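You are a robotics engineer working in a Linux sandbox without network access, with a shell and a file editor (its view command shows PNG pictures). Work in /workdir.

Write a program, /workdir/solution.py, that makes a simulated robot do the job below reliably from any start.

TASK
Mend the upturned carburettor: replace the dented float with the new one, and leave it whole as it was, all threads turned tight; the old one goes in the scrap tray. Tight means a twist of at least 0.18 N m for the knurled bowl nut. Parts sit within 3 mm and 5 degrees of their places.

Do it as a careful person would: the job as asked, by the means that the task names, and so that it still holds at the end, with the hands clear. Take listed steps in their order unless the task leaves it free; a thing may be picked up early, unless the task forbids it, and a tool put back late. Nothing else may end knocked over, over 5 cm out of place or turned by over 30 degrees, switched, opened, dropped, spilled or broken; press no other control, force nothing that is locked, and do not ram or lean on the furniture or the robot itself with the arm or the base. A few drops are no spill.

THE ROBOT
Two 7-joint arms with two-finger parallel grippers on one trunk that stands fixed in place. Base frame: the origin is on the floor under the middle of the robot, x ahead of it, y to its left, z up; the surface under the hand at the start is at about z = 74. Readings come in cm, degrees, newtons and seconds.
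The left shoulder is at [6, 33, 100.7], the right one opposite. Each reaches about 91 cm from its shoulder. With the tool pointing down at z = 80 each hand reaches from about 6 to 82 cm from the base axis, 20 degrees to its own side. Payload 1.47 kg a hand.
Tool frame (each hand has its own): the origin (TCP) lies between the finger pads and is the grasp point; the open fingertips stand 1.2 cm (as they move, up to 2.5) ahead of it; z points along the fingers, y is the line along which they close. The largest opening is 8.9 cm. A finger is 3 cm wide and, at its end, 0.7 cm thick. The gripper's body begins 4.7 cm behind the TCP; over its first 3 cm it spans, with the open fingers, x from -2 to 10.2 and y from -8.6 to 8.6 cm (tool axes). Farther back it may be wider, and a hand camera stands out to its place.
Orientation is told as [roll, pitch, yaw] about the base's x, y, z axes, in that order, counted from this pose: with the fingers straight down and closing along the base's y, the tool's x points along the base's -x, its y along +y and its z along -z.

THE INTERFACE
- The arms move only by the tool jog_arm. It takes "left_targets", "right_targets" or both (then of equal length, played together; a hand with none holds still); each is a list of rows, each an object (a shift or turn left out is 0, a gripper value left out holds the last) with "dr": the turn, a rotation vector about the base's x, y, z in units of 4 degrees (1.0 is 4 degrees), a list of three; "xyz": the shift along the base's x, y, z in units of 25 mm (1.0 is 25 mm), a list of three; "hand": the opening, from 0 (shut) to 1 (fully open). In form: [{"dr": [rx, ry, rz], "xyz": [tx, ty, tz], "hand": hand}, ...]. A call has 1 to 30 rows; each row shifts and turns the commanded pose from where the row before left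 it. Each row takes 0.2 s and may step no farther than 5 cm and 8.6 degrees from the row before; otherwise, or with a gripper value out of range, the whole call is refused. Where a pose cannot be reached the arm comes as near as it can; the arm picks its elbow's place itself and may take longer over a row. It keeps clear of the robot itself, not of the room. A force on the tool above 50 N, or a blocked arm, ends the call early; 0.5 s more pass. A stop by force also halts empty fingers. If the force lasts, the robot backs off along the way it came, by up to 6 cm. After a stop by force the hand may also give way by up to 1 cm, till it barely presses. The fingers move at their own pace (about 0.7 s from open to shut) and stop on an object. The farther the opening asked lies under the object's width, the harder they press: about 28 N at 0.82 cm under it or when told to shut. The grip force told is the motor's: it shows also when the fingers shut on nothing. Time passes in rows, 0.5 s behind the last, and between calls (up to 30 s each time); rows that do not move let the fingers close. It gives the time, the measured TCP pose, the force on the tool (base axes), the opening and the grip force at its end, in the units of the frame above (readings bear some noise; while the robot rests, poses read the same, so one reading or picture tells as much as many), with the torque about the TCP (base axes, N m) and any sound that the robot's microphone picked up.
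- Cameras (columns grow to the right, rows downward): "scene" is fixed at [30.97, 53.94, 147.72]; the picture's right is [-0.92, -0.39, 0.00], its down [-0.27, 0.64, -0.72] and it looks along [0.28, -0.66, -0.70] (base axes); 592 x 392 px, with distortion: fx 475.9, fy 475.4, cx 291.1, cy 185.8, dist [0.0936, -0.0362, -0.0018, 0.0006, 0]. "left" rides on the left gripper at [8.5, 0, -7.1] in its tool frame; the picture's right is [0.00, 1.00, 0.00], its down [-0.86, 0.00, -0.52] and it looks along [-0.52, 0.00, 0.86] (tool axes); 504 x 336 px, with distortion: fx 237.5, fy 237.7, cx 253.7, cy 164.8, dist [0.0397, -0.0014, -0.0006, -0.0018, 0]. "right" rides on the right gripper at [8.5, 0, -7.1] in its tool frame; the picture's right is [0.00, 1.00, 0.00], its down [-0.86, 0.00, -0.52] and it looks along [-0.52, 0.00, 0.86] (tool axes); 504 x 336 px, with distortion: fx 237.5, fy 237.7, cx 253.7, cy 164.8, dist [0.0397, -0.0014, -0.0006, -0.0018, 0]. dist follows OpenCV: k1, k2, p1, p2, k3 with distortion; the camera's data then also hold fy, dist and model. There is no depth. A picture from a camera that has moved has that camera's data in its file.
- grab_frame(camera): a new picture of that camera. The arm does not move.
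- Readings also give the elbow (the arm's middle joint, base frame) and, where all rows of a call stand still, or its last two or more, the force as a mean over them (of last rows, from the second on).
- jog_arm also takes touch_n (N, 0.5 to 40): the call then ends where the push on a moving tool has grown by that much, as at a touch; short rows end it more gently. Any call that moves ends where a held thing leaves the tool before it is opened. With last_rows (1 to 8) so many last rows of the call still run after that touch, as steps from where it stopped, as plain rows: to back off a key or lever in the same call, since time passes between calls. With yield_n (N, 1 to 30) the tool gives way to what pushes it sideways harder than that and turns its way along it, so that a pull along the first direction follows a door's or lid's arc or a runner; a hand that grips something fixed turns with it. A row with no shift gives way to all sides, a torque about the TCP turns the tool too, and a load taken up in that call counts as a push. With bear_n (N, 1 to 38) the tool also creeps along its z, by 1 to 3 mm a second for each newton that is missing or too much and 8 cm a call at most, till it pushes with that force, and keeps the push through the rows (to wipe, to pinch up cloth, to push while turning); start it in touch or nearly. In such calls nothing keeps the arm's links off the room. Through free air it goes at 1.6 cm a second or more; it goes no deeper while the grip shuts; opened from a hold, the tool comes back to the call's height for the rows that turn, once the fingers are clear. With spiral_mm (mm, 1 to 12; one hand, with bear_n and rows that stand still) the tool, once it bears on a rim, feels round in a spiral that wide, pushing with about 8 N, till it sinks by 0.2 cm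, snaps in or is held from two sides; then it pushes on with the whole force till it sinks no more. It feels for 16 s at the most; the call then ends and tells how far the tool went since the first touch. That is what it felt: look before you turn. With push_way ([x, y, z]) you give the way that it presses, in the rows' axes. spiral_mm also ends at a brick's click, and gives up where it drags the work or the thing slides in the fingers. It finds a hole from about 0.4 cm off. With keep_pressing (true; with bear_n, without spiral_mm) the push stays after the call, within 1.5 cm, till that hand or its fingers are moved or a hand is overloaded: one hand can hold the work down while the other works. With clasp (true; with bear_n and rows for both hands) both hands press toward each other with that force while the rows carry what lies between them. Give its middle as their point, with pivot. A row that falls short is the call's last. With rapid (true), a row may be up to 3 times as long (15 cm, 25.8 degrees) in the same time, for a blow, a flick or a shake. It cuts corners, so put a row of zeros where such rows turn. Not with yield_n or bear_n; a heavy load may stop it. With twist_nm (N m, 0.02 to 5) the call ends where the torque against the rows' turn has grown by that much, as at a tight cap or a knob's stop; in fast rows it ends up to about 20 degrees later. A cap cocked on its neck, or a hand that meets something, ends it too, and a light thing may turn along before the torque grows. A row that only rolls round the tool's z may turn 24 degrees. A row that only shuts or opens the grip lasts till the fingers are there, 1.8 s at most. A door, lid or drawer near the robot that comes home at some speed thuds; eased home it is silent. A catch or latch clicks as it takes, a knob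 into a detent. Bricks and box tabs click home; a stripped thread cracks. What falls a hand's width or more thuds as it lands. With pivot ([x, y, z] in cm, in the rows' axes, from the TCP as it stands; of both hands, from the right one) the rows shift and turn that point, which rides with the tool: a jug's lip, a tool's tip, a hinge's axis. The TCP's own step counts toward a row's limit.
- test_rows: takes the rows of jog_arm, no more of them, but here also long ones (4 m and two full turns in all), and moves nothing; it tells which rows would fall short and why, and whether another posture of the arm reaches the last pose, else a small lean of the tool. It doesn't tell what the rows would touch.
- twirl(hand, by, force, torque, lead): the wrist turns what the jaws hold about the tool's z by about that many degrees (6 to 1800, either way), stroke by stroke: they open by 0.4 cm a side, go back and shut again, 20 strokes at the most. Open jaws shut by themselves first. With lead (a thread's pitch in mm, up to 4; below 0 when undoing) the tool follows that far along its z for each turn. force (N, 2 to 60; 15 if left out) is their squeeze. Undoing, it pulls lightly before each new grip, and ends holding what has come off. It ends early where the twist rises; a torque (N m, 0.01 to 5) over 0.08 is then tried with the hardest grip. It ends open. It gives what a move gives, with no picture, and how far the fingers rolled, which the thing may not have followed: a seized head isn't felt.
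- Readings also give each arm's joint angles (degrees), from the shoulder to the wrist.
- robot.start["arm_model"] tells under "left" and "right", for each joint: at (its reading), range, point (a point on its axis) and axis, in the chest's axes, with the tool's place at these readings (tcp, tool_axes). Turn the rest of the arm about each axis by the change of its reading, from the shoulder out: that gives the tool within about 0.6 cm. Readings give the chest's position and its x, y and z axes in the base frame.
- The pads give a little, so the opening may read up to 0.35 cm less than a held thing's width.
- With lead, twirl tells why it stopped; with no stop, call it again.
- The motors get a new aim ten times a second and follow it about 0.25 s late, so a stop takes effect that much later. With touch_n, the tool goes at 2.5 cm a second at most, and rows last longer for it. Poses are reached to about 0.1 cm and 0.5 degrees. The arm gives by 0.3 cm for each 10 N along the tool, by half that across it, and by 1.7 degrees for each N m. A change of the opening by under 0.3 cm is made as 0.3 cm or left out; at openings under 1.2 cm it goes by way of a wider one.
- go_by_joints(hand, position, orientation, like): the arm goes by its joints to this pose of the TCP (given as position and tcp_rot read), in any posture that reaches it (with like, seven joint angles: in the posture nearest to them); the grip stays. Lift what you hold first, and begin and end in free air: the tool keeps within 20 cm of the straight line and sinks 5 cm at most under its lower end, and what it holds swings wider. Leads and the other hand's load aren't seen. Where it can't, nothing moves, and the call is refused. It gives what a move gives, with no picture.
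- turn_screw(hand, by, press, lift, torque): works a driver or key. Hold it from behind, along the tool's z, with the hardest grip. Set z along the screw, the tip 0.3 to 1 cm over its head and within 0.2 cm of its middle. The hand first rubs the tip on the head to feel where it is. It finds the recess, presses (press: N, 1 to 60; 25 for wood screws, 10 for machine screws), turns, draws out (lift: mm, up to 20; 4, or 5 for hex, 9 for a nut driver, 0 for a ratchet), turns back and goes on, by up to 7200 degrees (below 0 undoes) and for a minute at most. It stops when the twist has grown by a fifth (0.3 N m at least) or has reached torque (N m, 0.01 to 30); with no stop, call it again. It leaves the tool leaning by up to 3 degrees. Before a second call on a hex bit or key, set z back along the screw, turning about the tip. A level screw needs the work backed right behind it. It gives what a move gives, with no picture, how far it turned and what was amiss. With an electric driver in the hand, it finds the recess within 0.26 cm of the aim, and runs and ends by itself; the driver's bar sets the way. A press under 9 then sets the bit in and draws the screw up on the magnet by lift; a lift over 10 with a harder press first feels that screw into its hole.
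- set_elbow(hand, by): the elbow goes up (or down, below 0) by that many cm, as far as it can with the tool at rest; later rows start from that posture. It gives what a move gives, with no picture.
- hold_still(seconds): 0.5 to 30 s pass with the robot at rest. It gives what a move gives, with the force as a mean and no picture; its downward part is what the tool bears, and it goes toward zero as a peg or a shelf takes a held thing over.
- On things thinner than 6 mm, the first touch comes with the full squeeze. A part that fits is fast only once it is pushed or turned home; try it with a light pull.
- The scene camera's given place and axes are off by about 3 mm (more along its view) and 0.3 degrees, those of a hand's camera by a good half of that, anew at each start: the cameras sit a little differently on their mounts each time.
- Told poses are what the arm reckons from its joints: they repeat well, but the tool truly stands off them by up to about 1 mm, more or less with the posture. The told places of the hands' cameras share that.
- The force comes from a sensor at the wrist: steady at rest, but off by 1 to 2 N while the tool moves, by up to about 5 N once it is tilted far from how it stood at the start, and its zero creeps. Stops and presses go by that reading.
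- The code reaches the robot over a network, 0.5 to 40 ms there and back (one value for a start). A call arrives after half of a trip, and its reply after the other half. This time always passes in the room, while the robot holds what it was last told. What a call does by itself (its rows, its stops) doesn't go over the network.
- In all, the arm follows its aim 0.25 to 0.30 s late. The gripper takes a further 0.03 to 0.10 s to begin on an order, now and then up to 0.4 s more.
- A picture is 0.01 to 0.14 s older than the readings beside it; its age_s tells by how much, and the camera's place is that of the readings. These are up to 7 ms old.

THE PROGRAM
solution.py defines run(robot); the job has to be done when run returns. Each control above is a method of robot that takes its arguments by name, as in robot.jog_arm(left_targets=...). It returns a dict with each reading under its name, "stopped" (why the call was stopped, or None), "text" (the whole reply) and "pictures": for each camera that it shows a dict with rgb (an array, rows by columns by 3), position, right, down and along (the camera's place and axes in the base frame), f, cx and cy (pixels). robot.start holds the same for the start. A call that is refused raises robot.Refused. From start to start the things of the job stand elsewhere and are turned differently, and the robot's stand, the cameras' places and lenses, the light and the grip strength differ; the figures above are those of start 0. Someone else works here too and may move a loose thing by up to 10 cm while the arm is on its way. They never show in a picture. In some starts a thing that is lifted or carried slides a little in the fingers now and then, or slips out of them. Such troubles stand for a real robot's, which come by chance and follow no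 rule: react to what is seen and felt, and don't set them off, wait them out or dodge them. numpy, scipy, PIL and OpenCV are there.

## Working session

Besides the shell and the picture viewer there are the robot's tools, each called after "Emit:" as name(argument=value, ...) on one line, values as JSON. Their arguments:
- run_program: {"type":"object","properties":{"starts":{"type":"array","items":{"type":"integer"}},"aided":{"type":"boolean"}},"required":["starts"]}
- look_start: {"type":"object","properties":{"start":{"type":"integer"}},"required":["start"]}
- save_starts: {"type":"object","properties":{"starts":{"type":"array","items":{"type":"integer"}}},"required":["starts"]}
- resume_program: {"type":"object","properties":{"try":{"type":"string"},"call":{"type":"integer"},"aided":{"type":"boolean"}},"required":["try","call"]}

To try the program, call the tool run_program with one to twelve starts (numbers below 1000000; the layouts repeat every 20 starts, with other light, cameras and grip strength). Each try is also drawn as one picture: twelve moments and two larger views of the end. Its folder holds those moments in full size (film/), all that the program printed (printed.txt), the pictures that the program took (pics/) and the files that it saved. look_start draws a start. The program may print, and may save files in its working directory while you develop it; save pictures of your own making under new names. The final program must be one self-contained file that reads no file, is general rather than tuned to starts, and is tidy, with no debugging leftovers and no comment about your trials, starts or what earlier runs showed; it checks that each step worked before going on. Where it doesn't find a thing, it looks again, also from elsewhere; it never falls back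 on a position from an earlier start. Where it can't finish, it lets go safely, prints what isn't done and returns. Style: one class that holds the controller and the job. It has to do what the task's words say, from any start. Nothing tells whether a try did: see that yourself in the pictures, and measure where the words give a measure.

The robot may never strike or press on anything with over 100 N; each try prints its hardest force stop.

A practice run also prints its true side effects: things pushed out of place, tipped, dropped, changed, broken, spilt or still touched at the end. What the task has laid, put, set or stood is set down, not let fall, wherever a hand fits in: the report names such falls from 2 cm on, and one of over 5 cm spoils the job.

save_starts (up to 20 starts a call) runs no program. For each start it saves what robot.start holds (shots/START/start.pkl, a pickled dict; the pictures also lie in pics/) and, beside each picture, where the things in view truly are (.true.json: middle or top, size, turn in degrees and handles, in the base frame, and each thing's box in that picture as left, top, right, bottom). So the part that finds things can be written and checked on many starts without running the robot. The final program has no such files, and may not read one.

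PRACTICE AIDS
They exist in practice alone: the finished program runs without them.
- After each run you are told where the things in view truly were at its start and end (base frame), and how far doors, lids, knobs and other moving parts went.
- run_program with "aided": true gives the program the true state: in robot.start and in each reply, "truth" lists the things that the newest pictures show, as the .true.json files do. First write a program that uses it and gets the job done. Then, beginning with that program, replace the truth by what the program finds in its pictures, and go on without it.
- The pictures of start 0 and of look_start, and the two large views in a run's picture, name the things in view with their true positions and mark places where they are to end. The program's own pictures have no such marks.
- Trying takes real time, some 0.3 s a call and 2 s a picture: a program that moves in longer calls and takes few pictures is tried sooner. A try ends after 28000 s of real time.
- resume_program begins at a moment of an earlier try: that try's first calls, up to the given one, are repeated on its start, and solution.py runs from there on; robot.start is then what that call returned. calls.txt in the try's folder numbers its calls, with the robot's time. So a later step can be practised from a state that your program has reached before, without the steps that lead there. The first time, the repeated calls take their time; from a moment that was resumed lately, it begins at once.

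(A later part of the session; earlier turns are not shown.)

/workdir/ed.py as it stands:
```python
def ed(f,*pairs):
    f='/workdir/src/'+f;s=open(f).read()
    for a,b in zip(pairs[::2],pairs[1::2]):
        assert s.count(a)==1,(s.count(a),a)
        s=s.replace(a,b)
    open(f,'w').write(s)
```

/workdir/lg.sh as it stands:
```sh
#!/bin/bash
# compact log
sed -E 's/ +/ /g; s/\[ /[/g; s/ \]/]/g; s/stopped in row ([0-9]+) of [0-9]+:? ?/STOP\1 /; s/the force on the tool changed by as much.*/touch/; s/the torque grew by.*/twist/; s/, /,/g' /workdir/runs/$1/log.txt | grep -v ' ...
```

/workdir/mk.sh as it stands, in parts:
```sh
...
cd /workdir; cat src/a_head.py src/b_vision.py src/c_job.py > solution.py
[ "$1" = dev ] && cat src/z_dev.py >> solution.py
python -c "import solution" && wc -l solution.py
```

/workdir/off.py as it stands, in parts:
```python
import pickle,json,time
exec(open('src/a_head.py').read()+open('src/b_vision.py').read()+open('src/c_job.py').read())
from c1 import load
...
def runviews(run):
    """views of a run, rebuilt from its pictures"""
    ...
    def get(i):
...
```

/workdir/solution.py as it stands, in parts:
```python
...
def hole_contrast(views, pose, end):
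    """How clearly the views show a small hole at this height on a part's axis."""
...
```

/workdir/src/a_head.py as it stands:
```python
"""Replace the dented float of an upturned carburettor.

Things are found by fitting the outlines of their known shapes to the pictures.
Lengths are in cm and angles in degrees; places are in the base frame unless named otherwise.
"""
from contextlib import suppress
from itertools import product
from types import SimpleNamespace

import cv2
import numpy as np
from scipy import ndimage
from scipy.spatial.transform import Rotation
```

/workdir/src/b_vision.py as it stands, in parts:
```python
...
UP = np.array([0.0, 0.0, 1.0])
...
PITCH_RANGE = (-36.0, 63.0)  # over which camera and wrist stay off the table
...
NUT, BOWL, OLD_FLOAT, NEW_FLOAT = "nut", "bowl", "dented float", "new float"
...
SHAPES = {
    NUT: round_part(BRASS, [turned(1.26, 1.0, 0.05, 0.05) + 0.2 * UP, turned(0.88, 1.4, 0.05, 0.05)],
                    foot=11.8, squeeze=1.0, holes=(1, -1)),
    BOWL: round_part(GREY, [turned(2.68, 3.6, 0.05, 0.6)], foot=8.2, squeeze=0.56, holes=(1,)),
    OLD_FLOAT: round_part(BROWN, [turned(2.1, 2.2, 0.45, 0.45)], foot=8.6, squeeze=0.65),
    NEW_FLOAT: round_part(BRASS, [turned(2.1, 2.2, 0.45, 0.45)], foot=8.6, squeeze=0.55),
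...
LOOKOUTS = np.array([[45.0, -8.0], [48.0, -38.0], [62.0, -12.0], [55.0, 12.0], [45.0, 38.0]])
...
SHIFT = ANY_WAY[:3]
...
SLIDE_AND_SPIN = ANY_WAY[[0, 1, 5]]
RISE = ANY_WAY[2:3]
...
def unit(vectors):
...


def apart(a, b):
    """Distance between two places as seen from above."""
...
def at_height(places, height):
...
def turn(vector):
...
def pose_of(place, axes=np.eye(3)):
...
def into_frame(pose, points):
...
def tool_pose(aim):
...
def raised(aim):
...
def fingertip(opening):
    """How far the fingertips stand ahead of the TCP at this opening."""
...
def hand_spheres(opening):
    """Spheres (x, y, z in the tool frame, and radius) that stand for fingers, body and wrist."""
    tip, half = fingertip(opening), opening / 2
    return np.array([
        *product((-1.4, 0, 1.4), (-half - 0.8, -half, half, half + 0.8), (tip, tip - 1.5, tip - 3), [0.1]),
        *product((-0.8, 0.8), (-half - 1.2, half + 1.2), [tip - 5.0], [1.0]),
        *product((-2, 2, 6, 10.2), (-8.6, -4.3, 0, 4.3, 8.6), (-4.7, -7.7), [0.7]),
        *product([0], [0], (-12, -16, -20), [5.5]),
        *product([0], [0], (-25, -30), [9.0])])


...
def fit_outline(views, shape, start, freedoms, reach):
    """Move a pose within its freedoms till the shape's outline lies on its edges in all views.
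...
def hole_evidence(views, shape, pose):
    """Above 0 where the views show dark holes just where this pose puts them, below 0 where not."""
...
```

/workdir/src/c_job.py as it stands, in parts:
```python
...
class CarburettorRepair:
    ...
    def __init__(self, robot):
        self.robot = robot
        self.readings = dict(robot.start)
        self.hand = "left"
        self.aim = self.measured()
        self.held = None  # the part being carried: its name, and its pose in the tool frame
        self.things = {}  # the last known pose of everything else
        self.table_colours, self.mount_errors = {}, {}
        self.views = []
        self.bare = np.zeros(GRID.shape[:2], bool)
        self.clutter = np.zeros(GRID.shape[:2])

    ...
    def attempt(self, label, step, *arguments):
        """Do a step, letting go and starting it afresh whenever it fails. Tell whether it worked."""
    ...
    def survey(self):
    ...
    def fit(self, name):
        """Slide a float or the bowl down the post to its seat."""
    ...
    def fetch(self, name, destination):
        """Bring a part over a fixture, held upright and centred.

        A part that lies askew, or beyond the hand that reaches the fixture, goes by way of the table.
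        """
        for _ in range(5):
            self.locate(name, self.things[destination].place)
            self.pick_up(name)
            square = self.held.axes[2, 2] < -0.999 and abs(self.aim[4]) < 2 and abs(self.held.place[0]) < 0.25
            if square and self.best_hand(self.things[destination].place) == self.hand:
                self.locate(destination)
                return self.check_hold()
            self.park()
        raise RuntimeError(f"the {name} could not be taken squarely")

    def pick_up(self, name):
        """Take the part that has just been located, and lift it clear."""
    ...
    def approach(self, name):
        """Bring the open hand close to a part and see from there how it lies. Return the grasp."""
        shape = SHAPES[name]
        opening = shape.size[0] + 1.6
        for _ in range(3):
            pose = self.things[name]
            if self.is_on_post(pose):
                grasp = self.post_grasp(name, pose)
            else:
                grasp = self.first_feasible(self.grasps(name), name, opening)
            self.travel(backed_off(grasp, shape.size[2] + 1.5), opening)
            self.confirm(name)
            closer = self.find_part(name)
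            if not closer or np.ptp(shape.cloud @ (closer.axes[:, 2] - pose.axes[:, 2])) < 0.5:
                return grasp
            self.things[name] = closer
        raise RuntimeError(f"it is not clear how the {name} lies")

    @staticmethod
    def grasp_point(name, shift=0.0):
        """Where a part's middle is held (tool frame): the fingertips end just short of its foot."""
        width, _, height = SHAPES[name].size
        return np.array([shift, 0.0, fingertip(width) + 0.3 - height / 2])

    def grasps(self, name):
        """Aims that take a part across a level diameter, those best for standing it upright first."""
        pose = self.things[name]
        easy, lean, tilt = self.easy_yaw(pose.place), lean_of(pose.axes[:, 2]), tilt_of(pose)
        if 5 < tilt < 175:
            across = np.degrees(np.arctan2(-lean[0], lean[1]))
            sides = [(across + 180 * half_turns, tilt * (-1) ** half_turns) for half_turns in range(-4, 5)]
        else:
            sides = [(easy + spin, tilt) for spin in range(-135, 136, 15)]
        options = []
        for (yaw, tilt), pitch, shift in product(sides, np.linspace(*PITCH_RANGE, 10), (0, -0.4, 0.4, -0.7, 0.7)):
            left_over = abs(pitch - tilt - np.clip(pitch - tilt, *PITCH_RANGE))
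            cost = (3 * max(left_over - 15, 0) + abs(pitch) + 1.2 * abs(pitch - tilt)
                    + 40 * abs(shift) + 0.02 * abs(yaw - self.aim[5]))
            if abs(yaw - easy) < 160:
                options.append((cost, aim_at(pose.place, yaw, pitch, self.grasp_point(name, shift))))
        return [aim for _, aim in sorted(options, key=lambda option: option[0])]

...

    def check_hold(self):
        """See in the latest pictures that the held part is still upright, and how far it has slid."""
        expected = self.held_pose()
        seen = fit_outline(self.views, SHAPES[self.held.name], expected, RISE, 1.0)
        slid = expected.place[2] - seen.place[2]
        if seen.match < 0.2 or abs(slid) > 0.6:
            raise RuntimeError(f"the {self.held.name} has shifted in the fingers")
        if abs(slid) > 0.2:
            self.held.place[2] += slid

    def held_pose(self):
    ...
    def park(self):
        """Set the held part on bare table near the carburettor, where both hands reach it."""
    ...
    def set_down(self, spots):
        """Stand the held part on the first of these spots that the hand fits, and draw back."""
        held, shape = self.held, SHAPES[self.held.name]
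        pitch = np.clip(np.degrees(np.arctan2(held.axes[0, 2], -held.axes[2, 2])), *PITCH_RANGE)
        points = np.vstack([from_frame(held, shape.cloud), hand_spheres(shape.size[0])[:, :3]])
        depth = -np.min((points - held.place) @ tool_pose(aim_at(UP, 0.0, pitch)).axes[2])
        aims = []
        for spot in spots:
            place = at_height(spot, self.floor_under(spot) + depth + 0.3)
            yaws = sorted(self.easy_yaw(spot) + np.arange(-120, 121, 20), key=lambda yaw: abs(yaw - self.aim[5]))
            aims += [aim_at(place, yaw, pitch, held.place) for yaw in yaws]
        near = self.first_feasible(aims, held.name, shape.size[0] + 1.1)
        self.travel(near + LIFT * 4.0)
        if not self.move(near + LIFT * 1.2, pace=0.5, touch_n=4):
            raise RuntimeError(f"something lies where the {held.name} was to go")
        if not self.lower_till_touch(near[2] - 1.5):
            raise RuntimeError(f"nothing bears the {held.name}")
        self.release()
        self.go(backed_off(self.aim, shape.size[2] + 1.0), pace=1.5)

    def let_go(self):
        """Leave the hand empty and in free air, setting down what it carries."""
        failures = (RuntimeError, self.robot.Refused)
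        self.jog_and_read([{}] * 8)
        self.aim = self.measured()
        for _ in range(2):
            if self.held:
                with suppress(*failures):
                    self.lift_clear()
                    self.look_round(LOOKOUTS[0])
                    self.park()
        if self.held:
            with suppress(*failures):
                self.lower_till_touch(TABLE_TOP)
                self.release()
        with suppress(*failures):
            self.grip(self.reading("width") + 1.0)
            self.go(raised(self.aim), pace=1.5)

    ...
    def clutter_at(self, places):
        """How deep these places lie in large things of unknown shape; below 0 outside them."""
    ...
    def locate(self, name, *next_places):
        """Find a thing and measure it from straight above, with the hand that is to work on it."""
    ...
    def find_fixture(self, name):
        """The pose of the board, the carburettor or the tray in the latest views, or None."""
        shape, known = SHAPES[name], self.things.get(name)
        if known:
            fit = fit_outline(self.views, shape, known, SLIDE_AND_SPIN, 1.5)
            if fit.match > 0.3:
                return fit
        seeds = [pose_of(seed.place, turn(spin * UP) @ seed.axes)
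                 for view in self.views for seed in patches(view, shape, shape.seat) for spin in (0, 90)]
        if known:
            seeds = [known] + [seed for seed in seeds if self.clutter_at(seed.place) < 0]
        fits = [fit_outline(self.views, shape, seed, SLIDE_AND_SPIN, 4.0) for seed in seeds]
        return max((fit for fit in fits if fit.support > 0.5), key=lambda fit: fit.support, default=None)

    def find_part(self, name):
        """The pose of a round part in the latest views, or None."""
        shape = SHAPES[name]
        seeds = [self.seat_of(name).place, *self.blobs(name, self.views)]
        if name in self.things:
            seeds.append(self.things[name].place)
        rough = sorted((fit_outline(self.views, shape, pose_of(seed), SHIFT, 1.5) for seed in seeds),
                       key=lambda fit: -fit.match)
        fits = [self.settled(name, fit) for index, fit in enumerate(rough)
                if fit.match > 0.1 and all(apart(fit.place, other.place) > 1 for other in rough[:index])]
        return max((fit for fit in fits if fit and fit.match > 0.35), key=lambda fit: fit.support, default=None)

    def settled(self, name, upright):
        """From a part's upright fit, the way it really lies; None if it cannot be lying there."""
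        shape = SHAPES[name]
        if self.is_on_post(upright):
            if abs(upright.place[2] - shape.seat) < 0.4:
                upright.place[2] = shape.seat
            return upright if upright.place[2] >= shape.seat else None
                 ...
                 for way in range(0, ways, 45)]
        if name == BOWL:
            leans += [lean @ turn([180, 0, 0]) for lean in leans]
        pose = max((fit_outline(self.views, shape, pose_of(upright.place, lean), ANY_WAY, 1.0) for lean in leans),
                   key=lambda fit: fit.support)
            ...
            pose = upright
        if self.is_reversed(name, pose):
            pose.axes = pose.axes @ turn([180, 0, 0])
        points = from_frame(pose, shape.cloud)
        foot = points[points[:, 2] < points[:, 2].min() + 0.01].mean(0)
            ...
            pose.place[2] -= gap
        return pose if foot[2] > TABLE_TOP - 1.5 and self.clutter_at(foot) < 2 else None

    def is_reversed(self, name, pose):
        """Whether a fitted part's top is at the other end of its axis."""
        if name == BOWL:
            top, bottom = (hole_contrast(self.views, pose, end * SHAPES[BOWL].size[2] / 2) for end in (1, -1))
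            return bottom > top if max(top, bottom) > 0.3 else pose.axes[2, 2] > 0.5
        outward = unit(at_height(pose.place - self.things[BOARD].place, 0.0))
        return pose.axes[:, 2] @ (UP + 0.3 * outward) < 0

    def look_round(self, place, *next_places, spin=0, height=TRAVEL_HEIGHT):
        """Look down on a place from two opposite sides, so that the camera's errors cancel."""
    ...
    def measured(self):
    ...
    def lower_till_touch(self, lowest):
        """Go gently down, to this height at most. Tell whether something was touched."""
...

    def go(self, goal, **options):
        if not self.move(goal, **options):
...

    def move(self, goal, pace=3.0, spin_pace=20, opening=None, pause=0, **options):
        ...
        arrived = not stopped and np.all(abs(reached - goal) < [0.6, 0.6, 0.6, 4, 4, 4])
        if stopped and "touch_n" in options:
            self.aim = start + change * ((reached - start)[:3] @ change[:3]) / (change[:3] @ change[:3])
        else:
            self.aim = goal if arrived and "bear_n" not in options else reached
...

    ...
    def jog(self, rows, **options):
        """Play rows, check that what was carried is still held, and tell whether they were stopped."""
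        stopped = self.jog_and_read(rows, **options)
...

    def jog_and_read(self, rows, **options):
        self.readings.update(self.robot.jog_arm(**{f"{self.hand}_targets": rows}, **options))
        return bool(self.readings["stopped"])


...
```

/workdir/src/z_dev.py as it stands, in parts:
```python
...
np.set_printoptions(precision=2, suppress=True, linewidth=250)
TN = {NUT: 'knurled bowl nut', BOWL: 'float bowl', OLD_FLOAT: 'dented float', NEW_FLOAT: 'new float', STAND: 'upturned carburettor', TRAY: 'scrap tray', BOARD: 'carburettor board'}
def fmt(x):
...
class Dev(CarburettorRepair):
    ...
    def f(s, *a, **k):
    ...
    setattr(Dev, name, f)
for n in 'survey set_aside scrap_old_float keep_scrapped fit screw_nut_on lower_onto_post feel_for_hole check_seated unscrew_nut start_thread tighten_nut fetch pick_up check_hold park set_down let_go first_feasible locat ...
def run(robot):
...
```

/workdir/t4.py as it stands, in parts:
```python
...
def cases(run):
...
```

```bash
cd /workdir && python - <<'E'
from ed import ed
ed('b_vision.py',
'''        *product((-2, 2, 6, 10.2), (-8.6, -4.3, 0, 4.3, 8.6), (-4.7, -7.7), [0.7]),
''','''        *product((-2, 2, 6), (-8.6, -4.3, 0, 4.3, 8.6), (-4.7, -7.7), [0.7]),
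        *product([10.2], (-4.3, 0, 4.3), (-5.7, -8.7), [0.7]),
''')
ed('c_job.py',
'np.ptp(shape.cloud @ (closer.axes[:, 2] - pose.axes[:, 2])) < 0.5','closer.axes[:, 2] @ pose.axes[:, 2] > 0.98',
'''    def grasp_point(name, shift=0.0):''','''    def grasp_point(name):''',
'np.array([shift, 0.0, fingertip(width) + 0.3 - height / 2])','UP * (fingertip(width) + 0.3 - height / 2)',
'''        options = []
        for (yaw, tilt), pitch, shift in product(sides, np.linspace(*PITCH_RANGE, 10), (0, -0.4, 0.4, -0.7, 0.7)):
''','''        shifts = np.array(list(product((0, -0.4, 0.4, -0.8, 0.8), [0], (0, 0.25))))
        options = []
        for (yaw, tilt), pitch, shift in product(sides, np.linspace(*PITCH_RANGE, 12), shifts):
''',
'40 * abs(shift) +','40 * abs(shift).sum() +',
'self.grasp_point(name, shift))','self.grasp_point(name) + shift)',
'''                return self.check_hold()
''','''                if self.measure_slide() < 0.7:
                    return
''',
'''    def check_hold(self):
        """See in the latest pictures that the held part is still upright, and how far it has slid."""
        expected = self.held_pose()
        seen = fit_outline(self.views, SHAPES[self.held.name], expected, RISE, 1.0)
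        slid = expected.place[2] - seen.place[2]
        if seen.match < 0.2 or abs(slid) > 0.6:
            raise RuntimeError(f"the {self.held.name} has shifted in the fingers")
        if abs(slid) > 0.2:
            self.held.place[2] += slid
''','''    def measure_slide(self):
        """See in the latest picture how far the held part has slid down, and allow for it."""
        shape, expected = SHAPES[self.held.name], self.held_pose()
        starts = [pose_of(expected.place - UP * drop, expected.axes) for drop in np.arange(0, shape.size[2], 0.8)]
        seen = max((fit_outline(self.views[-1:], shape, start, RISE, 0.6) for start in starts),
                   key=lambda fit: fit.match)
        if seen.match < 0.2:
            return np.inf
        slide = abs(expected.place[2] - seen.place[2])
        if slide > 0.3:
            self.held.place = into_frame(tool_pose(self.measured()), seen.place)
        return slide
''',
'''        if not self.lower_till_touch(near[2] - 1.5):
            raise RuntimeError(f"nothing bears the {held.name}")
''','''        self.lower_till_borne(near[2] - 4.0)
''',
'''                    self.look_round(LOOKOUTS[0])
''','''                    self.look_round(LOOKOUTS[0])
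                    self.measure_slide()
''',
'''    def go(self, goal''','''    def lower_till_borne(self, lowest):
        if not self.lower_till_touch(lowest):
            raise RuntimeError(f"nothing bears the {self.held.name}")

    def go(self, goal''',
'''        if stopped and "touch_n" in options:
            self.aim = start + change * ((reached - start)[:3] @ change[:3]) / (change[:3] @ change[:3])
''','''        if "touch_n" in options and "force on the tool changed" in stopped:
            self.aim = start + change * ((reached - start)[:3] @ change[:3]) / (change[:3] @ change[:3])
''',
'''and tell whether they were stopped."""''','''and tell why they stopped early."""''',
'return bool(self.readings["stopped"])','return self.readings["stopped"] or ""',
'''        if known:
            seeds = [known] + [seed for seed in seeds if self.clutter_at(seed.place) < 0]
        fits = [fit_outline(self.views, shape, seed, SLIDE_AND_SPIN, 4.0) for seed in seeds]
''','''        fits = [fit_outline(self.views, shape, seed, SLIDE_AND_SPIN, 4.0) for seed in seeds + [known] if seed]
        if known:
            fits = [fit for fit in fits if self.clutter_at(fit.place) < 0
                    and (fit.match > 0.3 or apart(fit.place, known.place) > 3)]
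''',
'fit.match > 0.35), key','fit.match > 0.42), key',
'''        if name == BOWL:
            leans +=''','''        if shape.holes:
            leans +=''',
'''        if self.is_reversed(name, pose):
            pose.axes = pose.axes @ turn([180, 0, 0])
''','''        pose = self.right_way_round(shape, pose)
''',
'''    def is_reversed(self, name, pose):
        """Whether a fitted part's top is at the other end of its axis."""
        if name == BOWL:
            top, bottom = (hole_contrast(self.views, pose, end * SHAPES[BOWL].size[2] / 2) for end in (1, -1))
            return bottom > top if max(top, bottom) > 0.3 else pose.axes[2, 2] > 0.5
        outward = unit(at_height(pose.place - self.things[BOARD].place, 0.0))
        return pose.axes[:, 2] @ (UP + 0.3 * outward) < 0
''','''    def right_way_round(self, shape, pose):
        """A fitted pose, or the one with the part's top at the other end if that is likelier."""
        reverse = fit_outline(self.views, shape, pose_of(pose.place, pose.axes @ turn([180, 0, 0])), SHIFT, 0.6)
        if shape.holes:
            return max(pose, reverse, key=lambda fit: hole_evidence(self.views, shape, fit) + 0.5 * fit.support)
        outward = unit(at_height(pose.place - self.things[BOARD].place, 0.0))
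        return max(pose, reverse, key=lambda fit: fit.axes[:, 2] @ (UP + 0.3 * outward))
''',
'self.clutter_at(foot) < 2 else','self.clutter_at(foot) < 1 else')
ed('z_dev.py','check_hold park','measure_slide approach park')
E
cat > t7.py <<'E'
from t4 import *
import sys
for r in sys.argv[1:]:
    g=runviews(r);c=g.c
    for i,m in enumerate(g.meta):
        h=m.get('held')
        if not h or m['camera']=='scene': continue
        c.readings=m['readings'];c.hand=m['camera'];c.held=SimpleNamespace(**h);c.views=[g(i)];c.readings=m['readings']
        sh=SHAPES[h['name']];e=c.held_pose();t=m['truth'].get({NUT:'knurled bowl nut',BOWL:'float bowl'}.get(h['name'],h['name']))
        F=[fit_outline(c.views,sh,pose_of(e.place-UP*d,e.axes),RISE,.6) for d in np.arange(0,sh.size[2],.8)]
        print(r,i,h['name'],'true',t and (t['centre']-e.place),[(round(f.place[2]-e.place[2],2),round(f.match,2)) for f in F].__repr__().replace('np.float64',''))
    for run,n,name,P,t,V in cases(r):
        if name in(NUT,BOWL):
            sh=SHAPES[name];print(run,n,name,P,t,[np.array([hole_evidence(V,sh,f),f.support,f.place[2]-P[2]]) for f in [fit_outline(V,sh,pose_of(P,turn([a,0,0])),SHIFT,.6) for a in(0,180)]])
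E
python t7.py 013_start0 013_start14 013_start8; grep -h 'left the tool\|force on the tool' runs/013*/log.txt | sed 's/.*stopped/stopped/' | sort | uniq -c | sort -rn | head -4
```

```text
013_start0 4 nut [57.  -5.1 88.3] 0.0 [array([ 0.4 ,  1.52, -0.1 ]), array([0.09, 1.52, 0.3 ])]
013_start0 7 bowl [57.  -5.1 85.8] 0.0 [array([-0.4 ,  1.53, -0.11]), array([ 0.  ,  1.42, -0.48])]
013_start0 14 bowl [ 42.1 -17.1  75.8] 0.0 [array([ 1.37,  1.38, -0.26]), array([ 0.  ,  1.35, -0.72])]
013_start0 32 bowl [40.1  2.9 75.8] 0.0 [array([ 1.38,  1.41, -0.2 ]), array([ 0.  ,  1.35, -0.68])]
013_start0 37 nut [41.2 -7.  74.7] 0.0 [array([ 1.05,  1.63, -0.21]), array([0.63, 1.63, 0.19])]
013_start0 42 nut [ 38.2 -11.1  74.7] 180.0 [array([ 0.95,  1.7 , -0.53]), array([ 0.88,  1.7 , -0.13])]
013_start14 4 nut [66.9  3.2 88.3] 0.0 [array([ 0.08,  1.57, -0.05]), array([0.3 , 1.57, 0.35])]
013_start14 7 bowl [66.8  3.3 85.8] 0.0 [array([-0.11,  1.49,  0.01]), array([ 0.  ,  1.39, -0.37])]
013_start14 60 bowl [49.6 12.9 75.8] 0.0 [array([ 1.3 ,  1.33, -0.06]), array([ 0.  ,  1.29, -0.51])]
013_start14 68 nut [49.5  3.  74.7] 0.0 [array([1.02, 1.68, 0.17]), array([0.75, 1.68, 0.57])]
013_start8 4 nut [62.5  1.  88.3] 0.0 [array([ 0.21,  1.62, -0.14]), array([0.19, 1.62, 0.26])]
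013_start8 7 bowl [62.5  1.  85.8] 0.0 [array([-0.25,  1.32, -0.03]), array([ 0.  ,  1.27, -0.41])]
     10 stopped in row 4 (right hand): the force on the tool changed by as much as was asked; the commanded pose now l 
     10 stopped in row 3 (right hand): the force on the tool changed by as much as was asked; the commanded pose now l 
      8 stopped in row 11 (left hand): the force on the tool changed by as much as was asked; the commanded pose now l 
      5 stopped in row 4 (left hand): the force on the tool changed by as much as was asked; the commanded pose now li 
```

```bash
cd /workdir && cat > mk.sh <<'E'
#!/bin/bash
cd /workdir; cat src/a_head.py src/b_vision.py src/c_job.py > solution.py
[ "$1" = dev ] && cat src/z_dev.py >> solution.py
[ -n "$2" ] && cat src/$2.py >> solution.py
python -c "import solution" && wc -l solution.py
E
cat > src/xa.py <<'E'

Dev0 = Dev
class Dev(Dev0):
    def right_way_round(s, shape, pose):
        name = [n for n in SHAPES if SHAPES[n] is shape][0]
        if name not in (NUT, BOWL): return super().right_way_round(shape, pose)
        reverse = fit_outline(s.views, shape, pose_of(pose.place, pose.axes @ turn([180, 0, 0])), SHIFT, 0.6)
        return max(pose, reverse, key=lambda f: f.axes[:, 2] @ s.things[name].axes[:, 2])
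    def flip(s, name):
        for _ in range(4):
            s.locate(name)
            if s.things[name].axes[2, 2] > 0.99: return s.approach(name)
            s.pick_up(name); s.park()
    def mend(s):
        s.survey()
        for n in (NUT, BOWL): s.attempt('aside', s.set_aside, n)
        s.go(raised(s.aim))
        r = s.robot.set_elbow(hand=s.hand, by=20); s.P(r['text'][:1200]); s.readings.update(r); s.aim = s.measured()
        for n in (NUT, BOWL, NUT, BOWL):
            s.things[n].axes = turn([180, 0, 0])
            for _ in range(2):
                try: s.flip(n); break
                except RuntimeError: s.let_go()
E
./mk.sh dev xa
```

```text
1162 solution.py
```

Emit:
run_program(starts=[26,47], aided=true)

```text
start 26: the program ran to its end; ended at 286 s after 164 calls; force stops 0; side effects: none; picture: runs/014_start26/film.png
truly, at the start (base frame, cm): upturned carburettor middle [49.9, -2.7, 82.2], turned -100.0 degrees; new float middle [52.6, -23.4, 76.9], turned -156.0 degrees; float bowl middle [49.9, -2.7, 85.8], turned -100.0 degrees; knurled bowl nut middle [49.9, -2.7, 88.3], turned -100.0 degrees; scrap tray top [54.4, 16.6, 76.2], turned -102.0 degrees; scrap tray middle [54.4, 16.6, 77.1], turned -102.0 degrees; carburettor board middle [51.5, 0.1, 74.9], turned -102.0 degrees
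truly, at the end (base frame, cm):

start 47: the program ran to its end; ended at 558 s after 300 calls; force stops 0; side effects: none; picture: runs/014_start47/film.png
truly, at the start (base frame, cm): upturned carburettor middle [57.5, 0.0, 82.2], turned -81.0 degrees; new float middle [59.2, -15.1, 76.9], turned -90.0 degrees; float bowl middle [57.5, 0.0, 85.8], turned -81.0 degrees; knurled bowl nut middle [57.5, 0.0, 88.3], turned -81.0 degrees; scrap tray top [55.9, 20.2, 76.2], turned -90.0 degrees; scrap tray middle [55.9, 20.2, 77.1], turned -90.0 degrees
truly, at the end (base frame, cm): upturned carburettor middle [57.5, 0.0, 82.2], turned -81.0 degrees; new float middle [59.2, -15.1, 76.9], turned -90.0 degrees; float bowl middle [40.9, 11.1, 75.8], turned -55.0 degrees; knurled bowl nut middle [40.9, 0.8, 74.7], turned 178.0 degrees; dented float middle [57.6, 0.0, 85.5], turned -81.0 degrees; scrap tray top [55.9, 20.2, 76.2], turned -90.0 degrees; scrap tray middle [55.9, 20.2, 77.1], turned -90.0 degrees; carburettor board middle [56.3, 3.4, 74.9], turned -90.0 degrees; carburettor leaflet middle [82.8, -0.3, 87.3], turned -97.0 degrees
```

```bash
cd /workdir; for r in 014_start26 014_start47; do cat runs/$r/printed.txt; ./lg.sh $r | grep 'LOC\|!!\|HELD\|< first\|END\|heard\|elbow\|measure_sl' | sed 's/ stand <.*//' | cut -c1-200; done
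```

```text
 LOC nut <[49.78 -2.79 88.3] ax[0. 0. 1.] m0.42 s1.23> tilt 0 err [-0.12 -0.09 0.] true tilt 0
 < first_feasible [35.48 -0.49 77.13 0. 0. -32.23]
 LOC bowl <[49.74 -2.73 85.8] ax[0. 0. 1.] m0.59 s1.24> tilt 0 err [-0.06 -0.03 0.] true tilt 0
 < first_feasible [37.46 9.48 76.91 0. 0.1 -146.54]
left_elbow: [-8.7,31.89,126.49]
right_elbow: [15.29,-25.8,128.1]
LOC nut <[35.46 -0.43 74.7] ax[0. -0. -1.] m0.77 s1.67> tilt 180 err [-0.04 -0.03 -0.] true tilt 0
 < first_feasible [35.15 -1.9 76.78 0. 54. -102.14]
 < first_feasible [32.83 -4.29 77.21 0. -36. -36.02]
LOC nut <[34.43 -5.3 75.26] ax[0.8 -0.6 -0.01] m0.65 s1.32> tilt 90 err [-0.17 0.1 -0.04] true tilt 90
 < first_feasible [34.43 -5.3 77.44 0. 0. -216.98]
 < first_feasible [34.77 -2.28 76.72 0. 63. -112.23]
 !! look_round RuntimeError('the right hand was stopped or fell short')
!! locate RuntimeError('the right hand was stopped or fell short')
 !! look_round RuntimeError('the right hand was stopped or fell short')
!! locate RuntimeError('the right hand was stopped or fell short')
 !! look_round RuntimeError('the right hand was stopped or fell short')
!! locate RuntimeError('the right hand was stopped or fell short')
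 !! look_round RuntimeError('the right hand was stopped or fell short')
!! locate RuntimeError('the right hand was stopped or fell short')
 !! look_round RuntimeError('the right hand was stopped or fell short')
!! locate RuntimeError('the right hand was stopped or fell short')
 !! look_round RuntimeError('the right hand was stopped or fell short')
!! locate RuntimeError('the right hand was stopped or fell short')
 !! look_round RuntimeError('the right hand was stopped or fell short')
!! locate RuntimeError('the right hand was stopped or fell short')
 !! look_round RuntimeError('the right hand was stopped or fell short')
!! locate RuntimeError('the right hand was stopped or fell short')
END upturned carburettor [49.9,-2.7,82.2] -100.0 0
END new float [52.6,-23.4,76.9] -156.0 0
END float bowl [37.6,9.6,75.8] -102.0 0
END knurled bowl nut [34.6,-5.4,75.3] -127.0 90
END scrap tray [54.4,16.7,77.1] -102.0 0
END carburettor board [51.5,0.1,74.9] -102.0 0
END carburettor leaflet [81.0,-13.8,87.3] -97.0 0
END dented float [49.8,-2.7,85.5] -100.0 0
 LOC nut <[57.49 -0.01 88.3] ax[0. 0. 1.] m0.65 s1.57> tilt 0 err [-0.01 -0.01 0.] true tilt 0
 < first_feasible [40.96 0.03 77.17 0. -0.1 -36.68]
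 LOC bowl <[57.54 0.01 85.8] ax[0. 0. 1.] m0.73 s1.52> tilt 0 err [-0.06 0.01 0.] true tilt 0
 < first_feasible [40.97 -10.02 76.91 0. 0.2 -146.69]
left_elbow: [-8.9,33.8,126.51]
right_elbow: [5.39,-30.6,130.39]
LOC nut <[41.01 0.03 74.7] ax[0. -0. -1.] m0.63 s1.56> tilt 180 err [-0.09 0.03 -0.] true tilt 0
 < first_feasible [39.74 0.82 76.78 0. 54. -211.67]
 < first_feasible [40.41 6.89 77.21 0. -36. -72.65]
LOC nut <[41.15 5.18 75.26] ax[0.27 -0.96 0.01] m0.62 s1.25> tilt 90 err [-0.05 0.18 -0.04] true tilt 90
 < first_feasible [41.33 4.53 77.33 0. -18. -254.08]
 < first_feasible [40.55 2.33 76.72 0. 63. -256.25]
LOC nut <[40.99 0.45 74.7] ax[0. 0. 1.] m0.75 s1.70> tilt 0 err [-0.01 -0.05 -0.] true tilt 180
 < first_feasible [40.99 0.45 76.88 0. 0. -46.28]
LOC bowl <[40.97 -9.98 75.8] ax[0. -0. -1.] m0.61 s1.30> tilt 180 err [-0.03 0.02 0.] true tilt 0
 < first_feasible [40.68 -9.54 76.52 0. 63. -236.65]
 < first_feasible [39.97 11.28 77.63 0. -36. -88.01]
 !! look_round RuntimeError('the right hand was stopped or fell short')
!! locate RuntimeError('the right hand was stopped or fell short')
LOC bowl <[40.02 9.55 76.68] ax[0.03 -1. 0.] m0.63 s1.40> tilt 90 err [0.02 -0.15 -0.02] true tilt 90
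 < first_feasible [40.04 8.85 77.04 0. 63. -88.29]
 < first_feasible [37.96 -9.11 76.98 0. -26.89 -83.71]
LOC bowl <[38.06 -9.1 77.16] ax[-0.11 0.73 0.67] m0.44 s0.88> tilt 48 err [-0.04 0.4 1.36] true tilt 180
 < first_feasible [37.98 -8.54 77.72 0. 45. -261.84]
 !! approach RuntimeError('the bowl is no longer where it was seen')
!! pick_up RuntimeError('the bowl is no longer where it was seen')
LOC nut <[40.96 0.46 74.7] ax[0. -0. -1.] m0.77 s1.72> tilt 180 err [-0.04 -0.04 -0.] true tilt 180
 < first_feasible [39.68 1.24 76.78 0. 54. -211.26]
 < first_feasible [40.37 7.47 77.21 0. -36. -72.27]
LOC nut <[40.97 5.39 75.26] ax[0.31 -0.95 -0.01] m0.82 s1.75> tilt 91 err [-0.03 -0.01 -0.04] true tilt 90
 < first_feasible [41.18 4.75 77.34 0. -18. -252.15]
 < first_feasible [40.52 2.45 76.72 0. 63. -256.25]
LOC nut <[40.9 0.76 74.7] ax[0. 0. 1.] m0.68 s1.61> tilt 0 err [0. -0.04 -0.] true tilt 0
 < first_feasible [40.9 0.76 76.88 0. 0. -45.95]
LOC bowl <[34.57 -6.76 75.8] ax[0. -0. -1.] m0.60 s1.23> tilt 180 err [-0.03 0.04 0.] true tilt 180
 < first_feasible [34.92 -7.15 76.52 0. 63. -47.44]
 < first_feasible [40.47 -8.95 77.53 0. -36. -46.12]
LOC bowl <[41.03 -9.67 76.7] ax[0.71 -0.71 -0.02] m0.76 s1.63> tilt 91 err [-0.07 0.03 0.] true tilt 90
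 < first_feasible [41.53 -10.17 77.06 0. 63. -44.92]
 < first_feasible [41.13 10.66 76.98 0. -28.16 -248.5]
LOC bowl <[40.83 11.14 75.8] ax[0. 0. 1.] m0.68 s1.42> tilt 0 err [-0.07 0.04 -0.] true tilt 0
 < first_feasible [40.83 11.14 76.59 0. 0. -38.28]
END upturned carburettor [57.5,0.0,82.2] -81.0 0
END new float [59.2,-15.1,76.9] -90.0 0
END float bowl [40.9,11.1,75.8] -55.0 0
END knurled bowl nut [40.9,0.8,74.7] 178.0 0
END scrap tray [55.9,20.2,77.1] -90.0 0
END carburettor board [56.3,3.4,74.9] -90.0 0
END carburettor leaflet [82.8,-0.3,87.3] -97.0 0
END dented float [57.6,0.0,85.5] -81.0 0
END yellow duster [60.9,-49.3,76.2] None None
```

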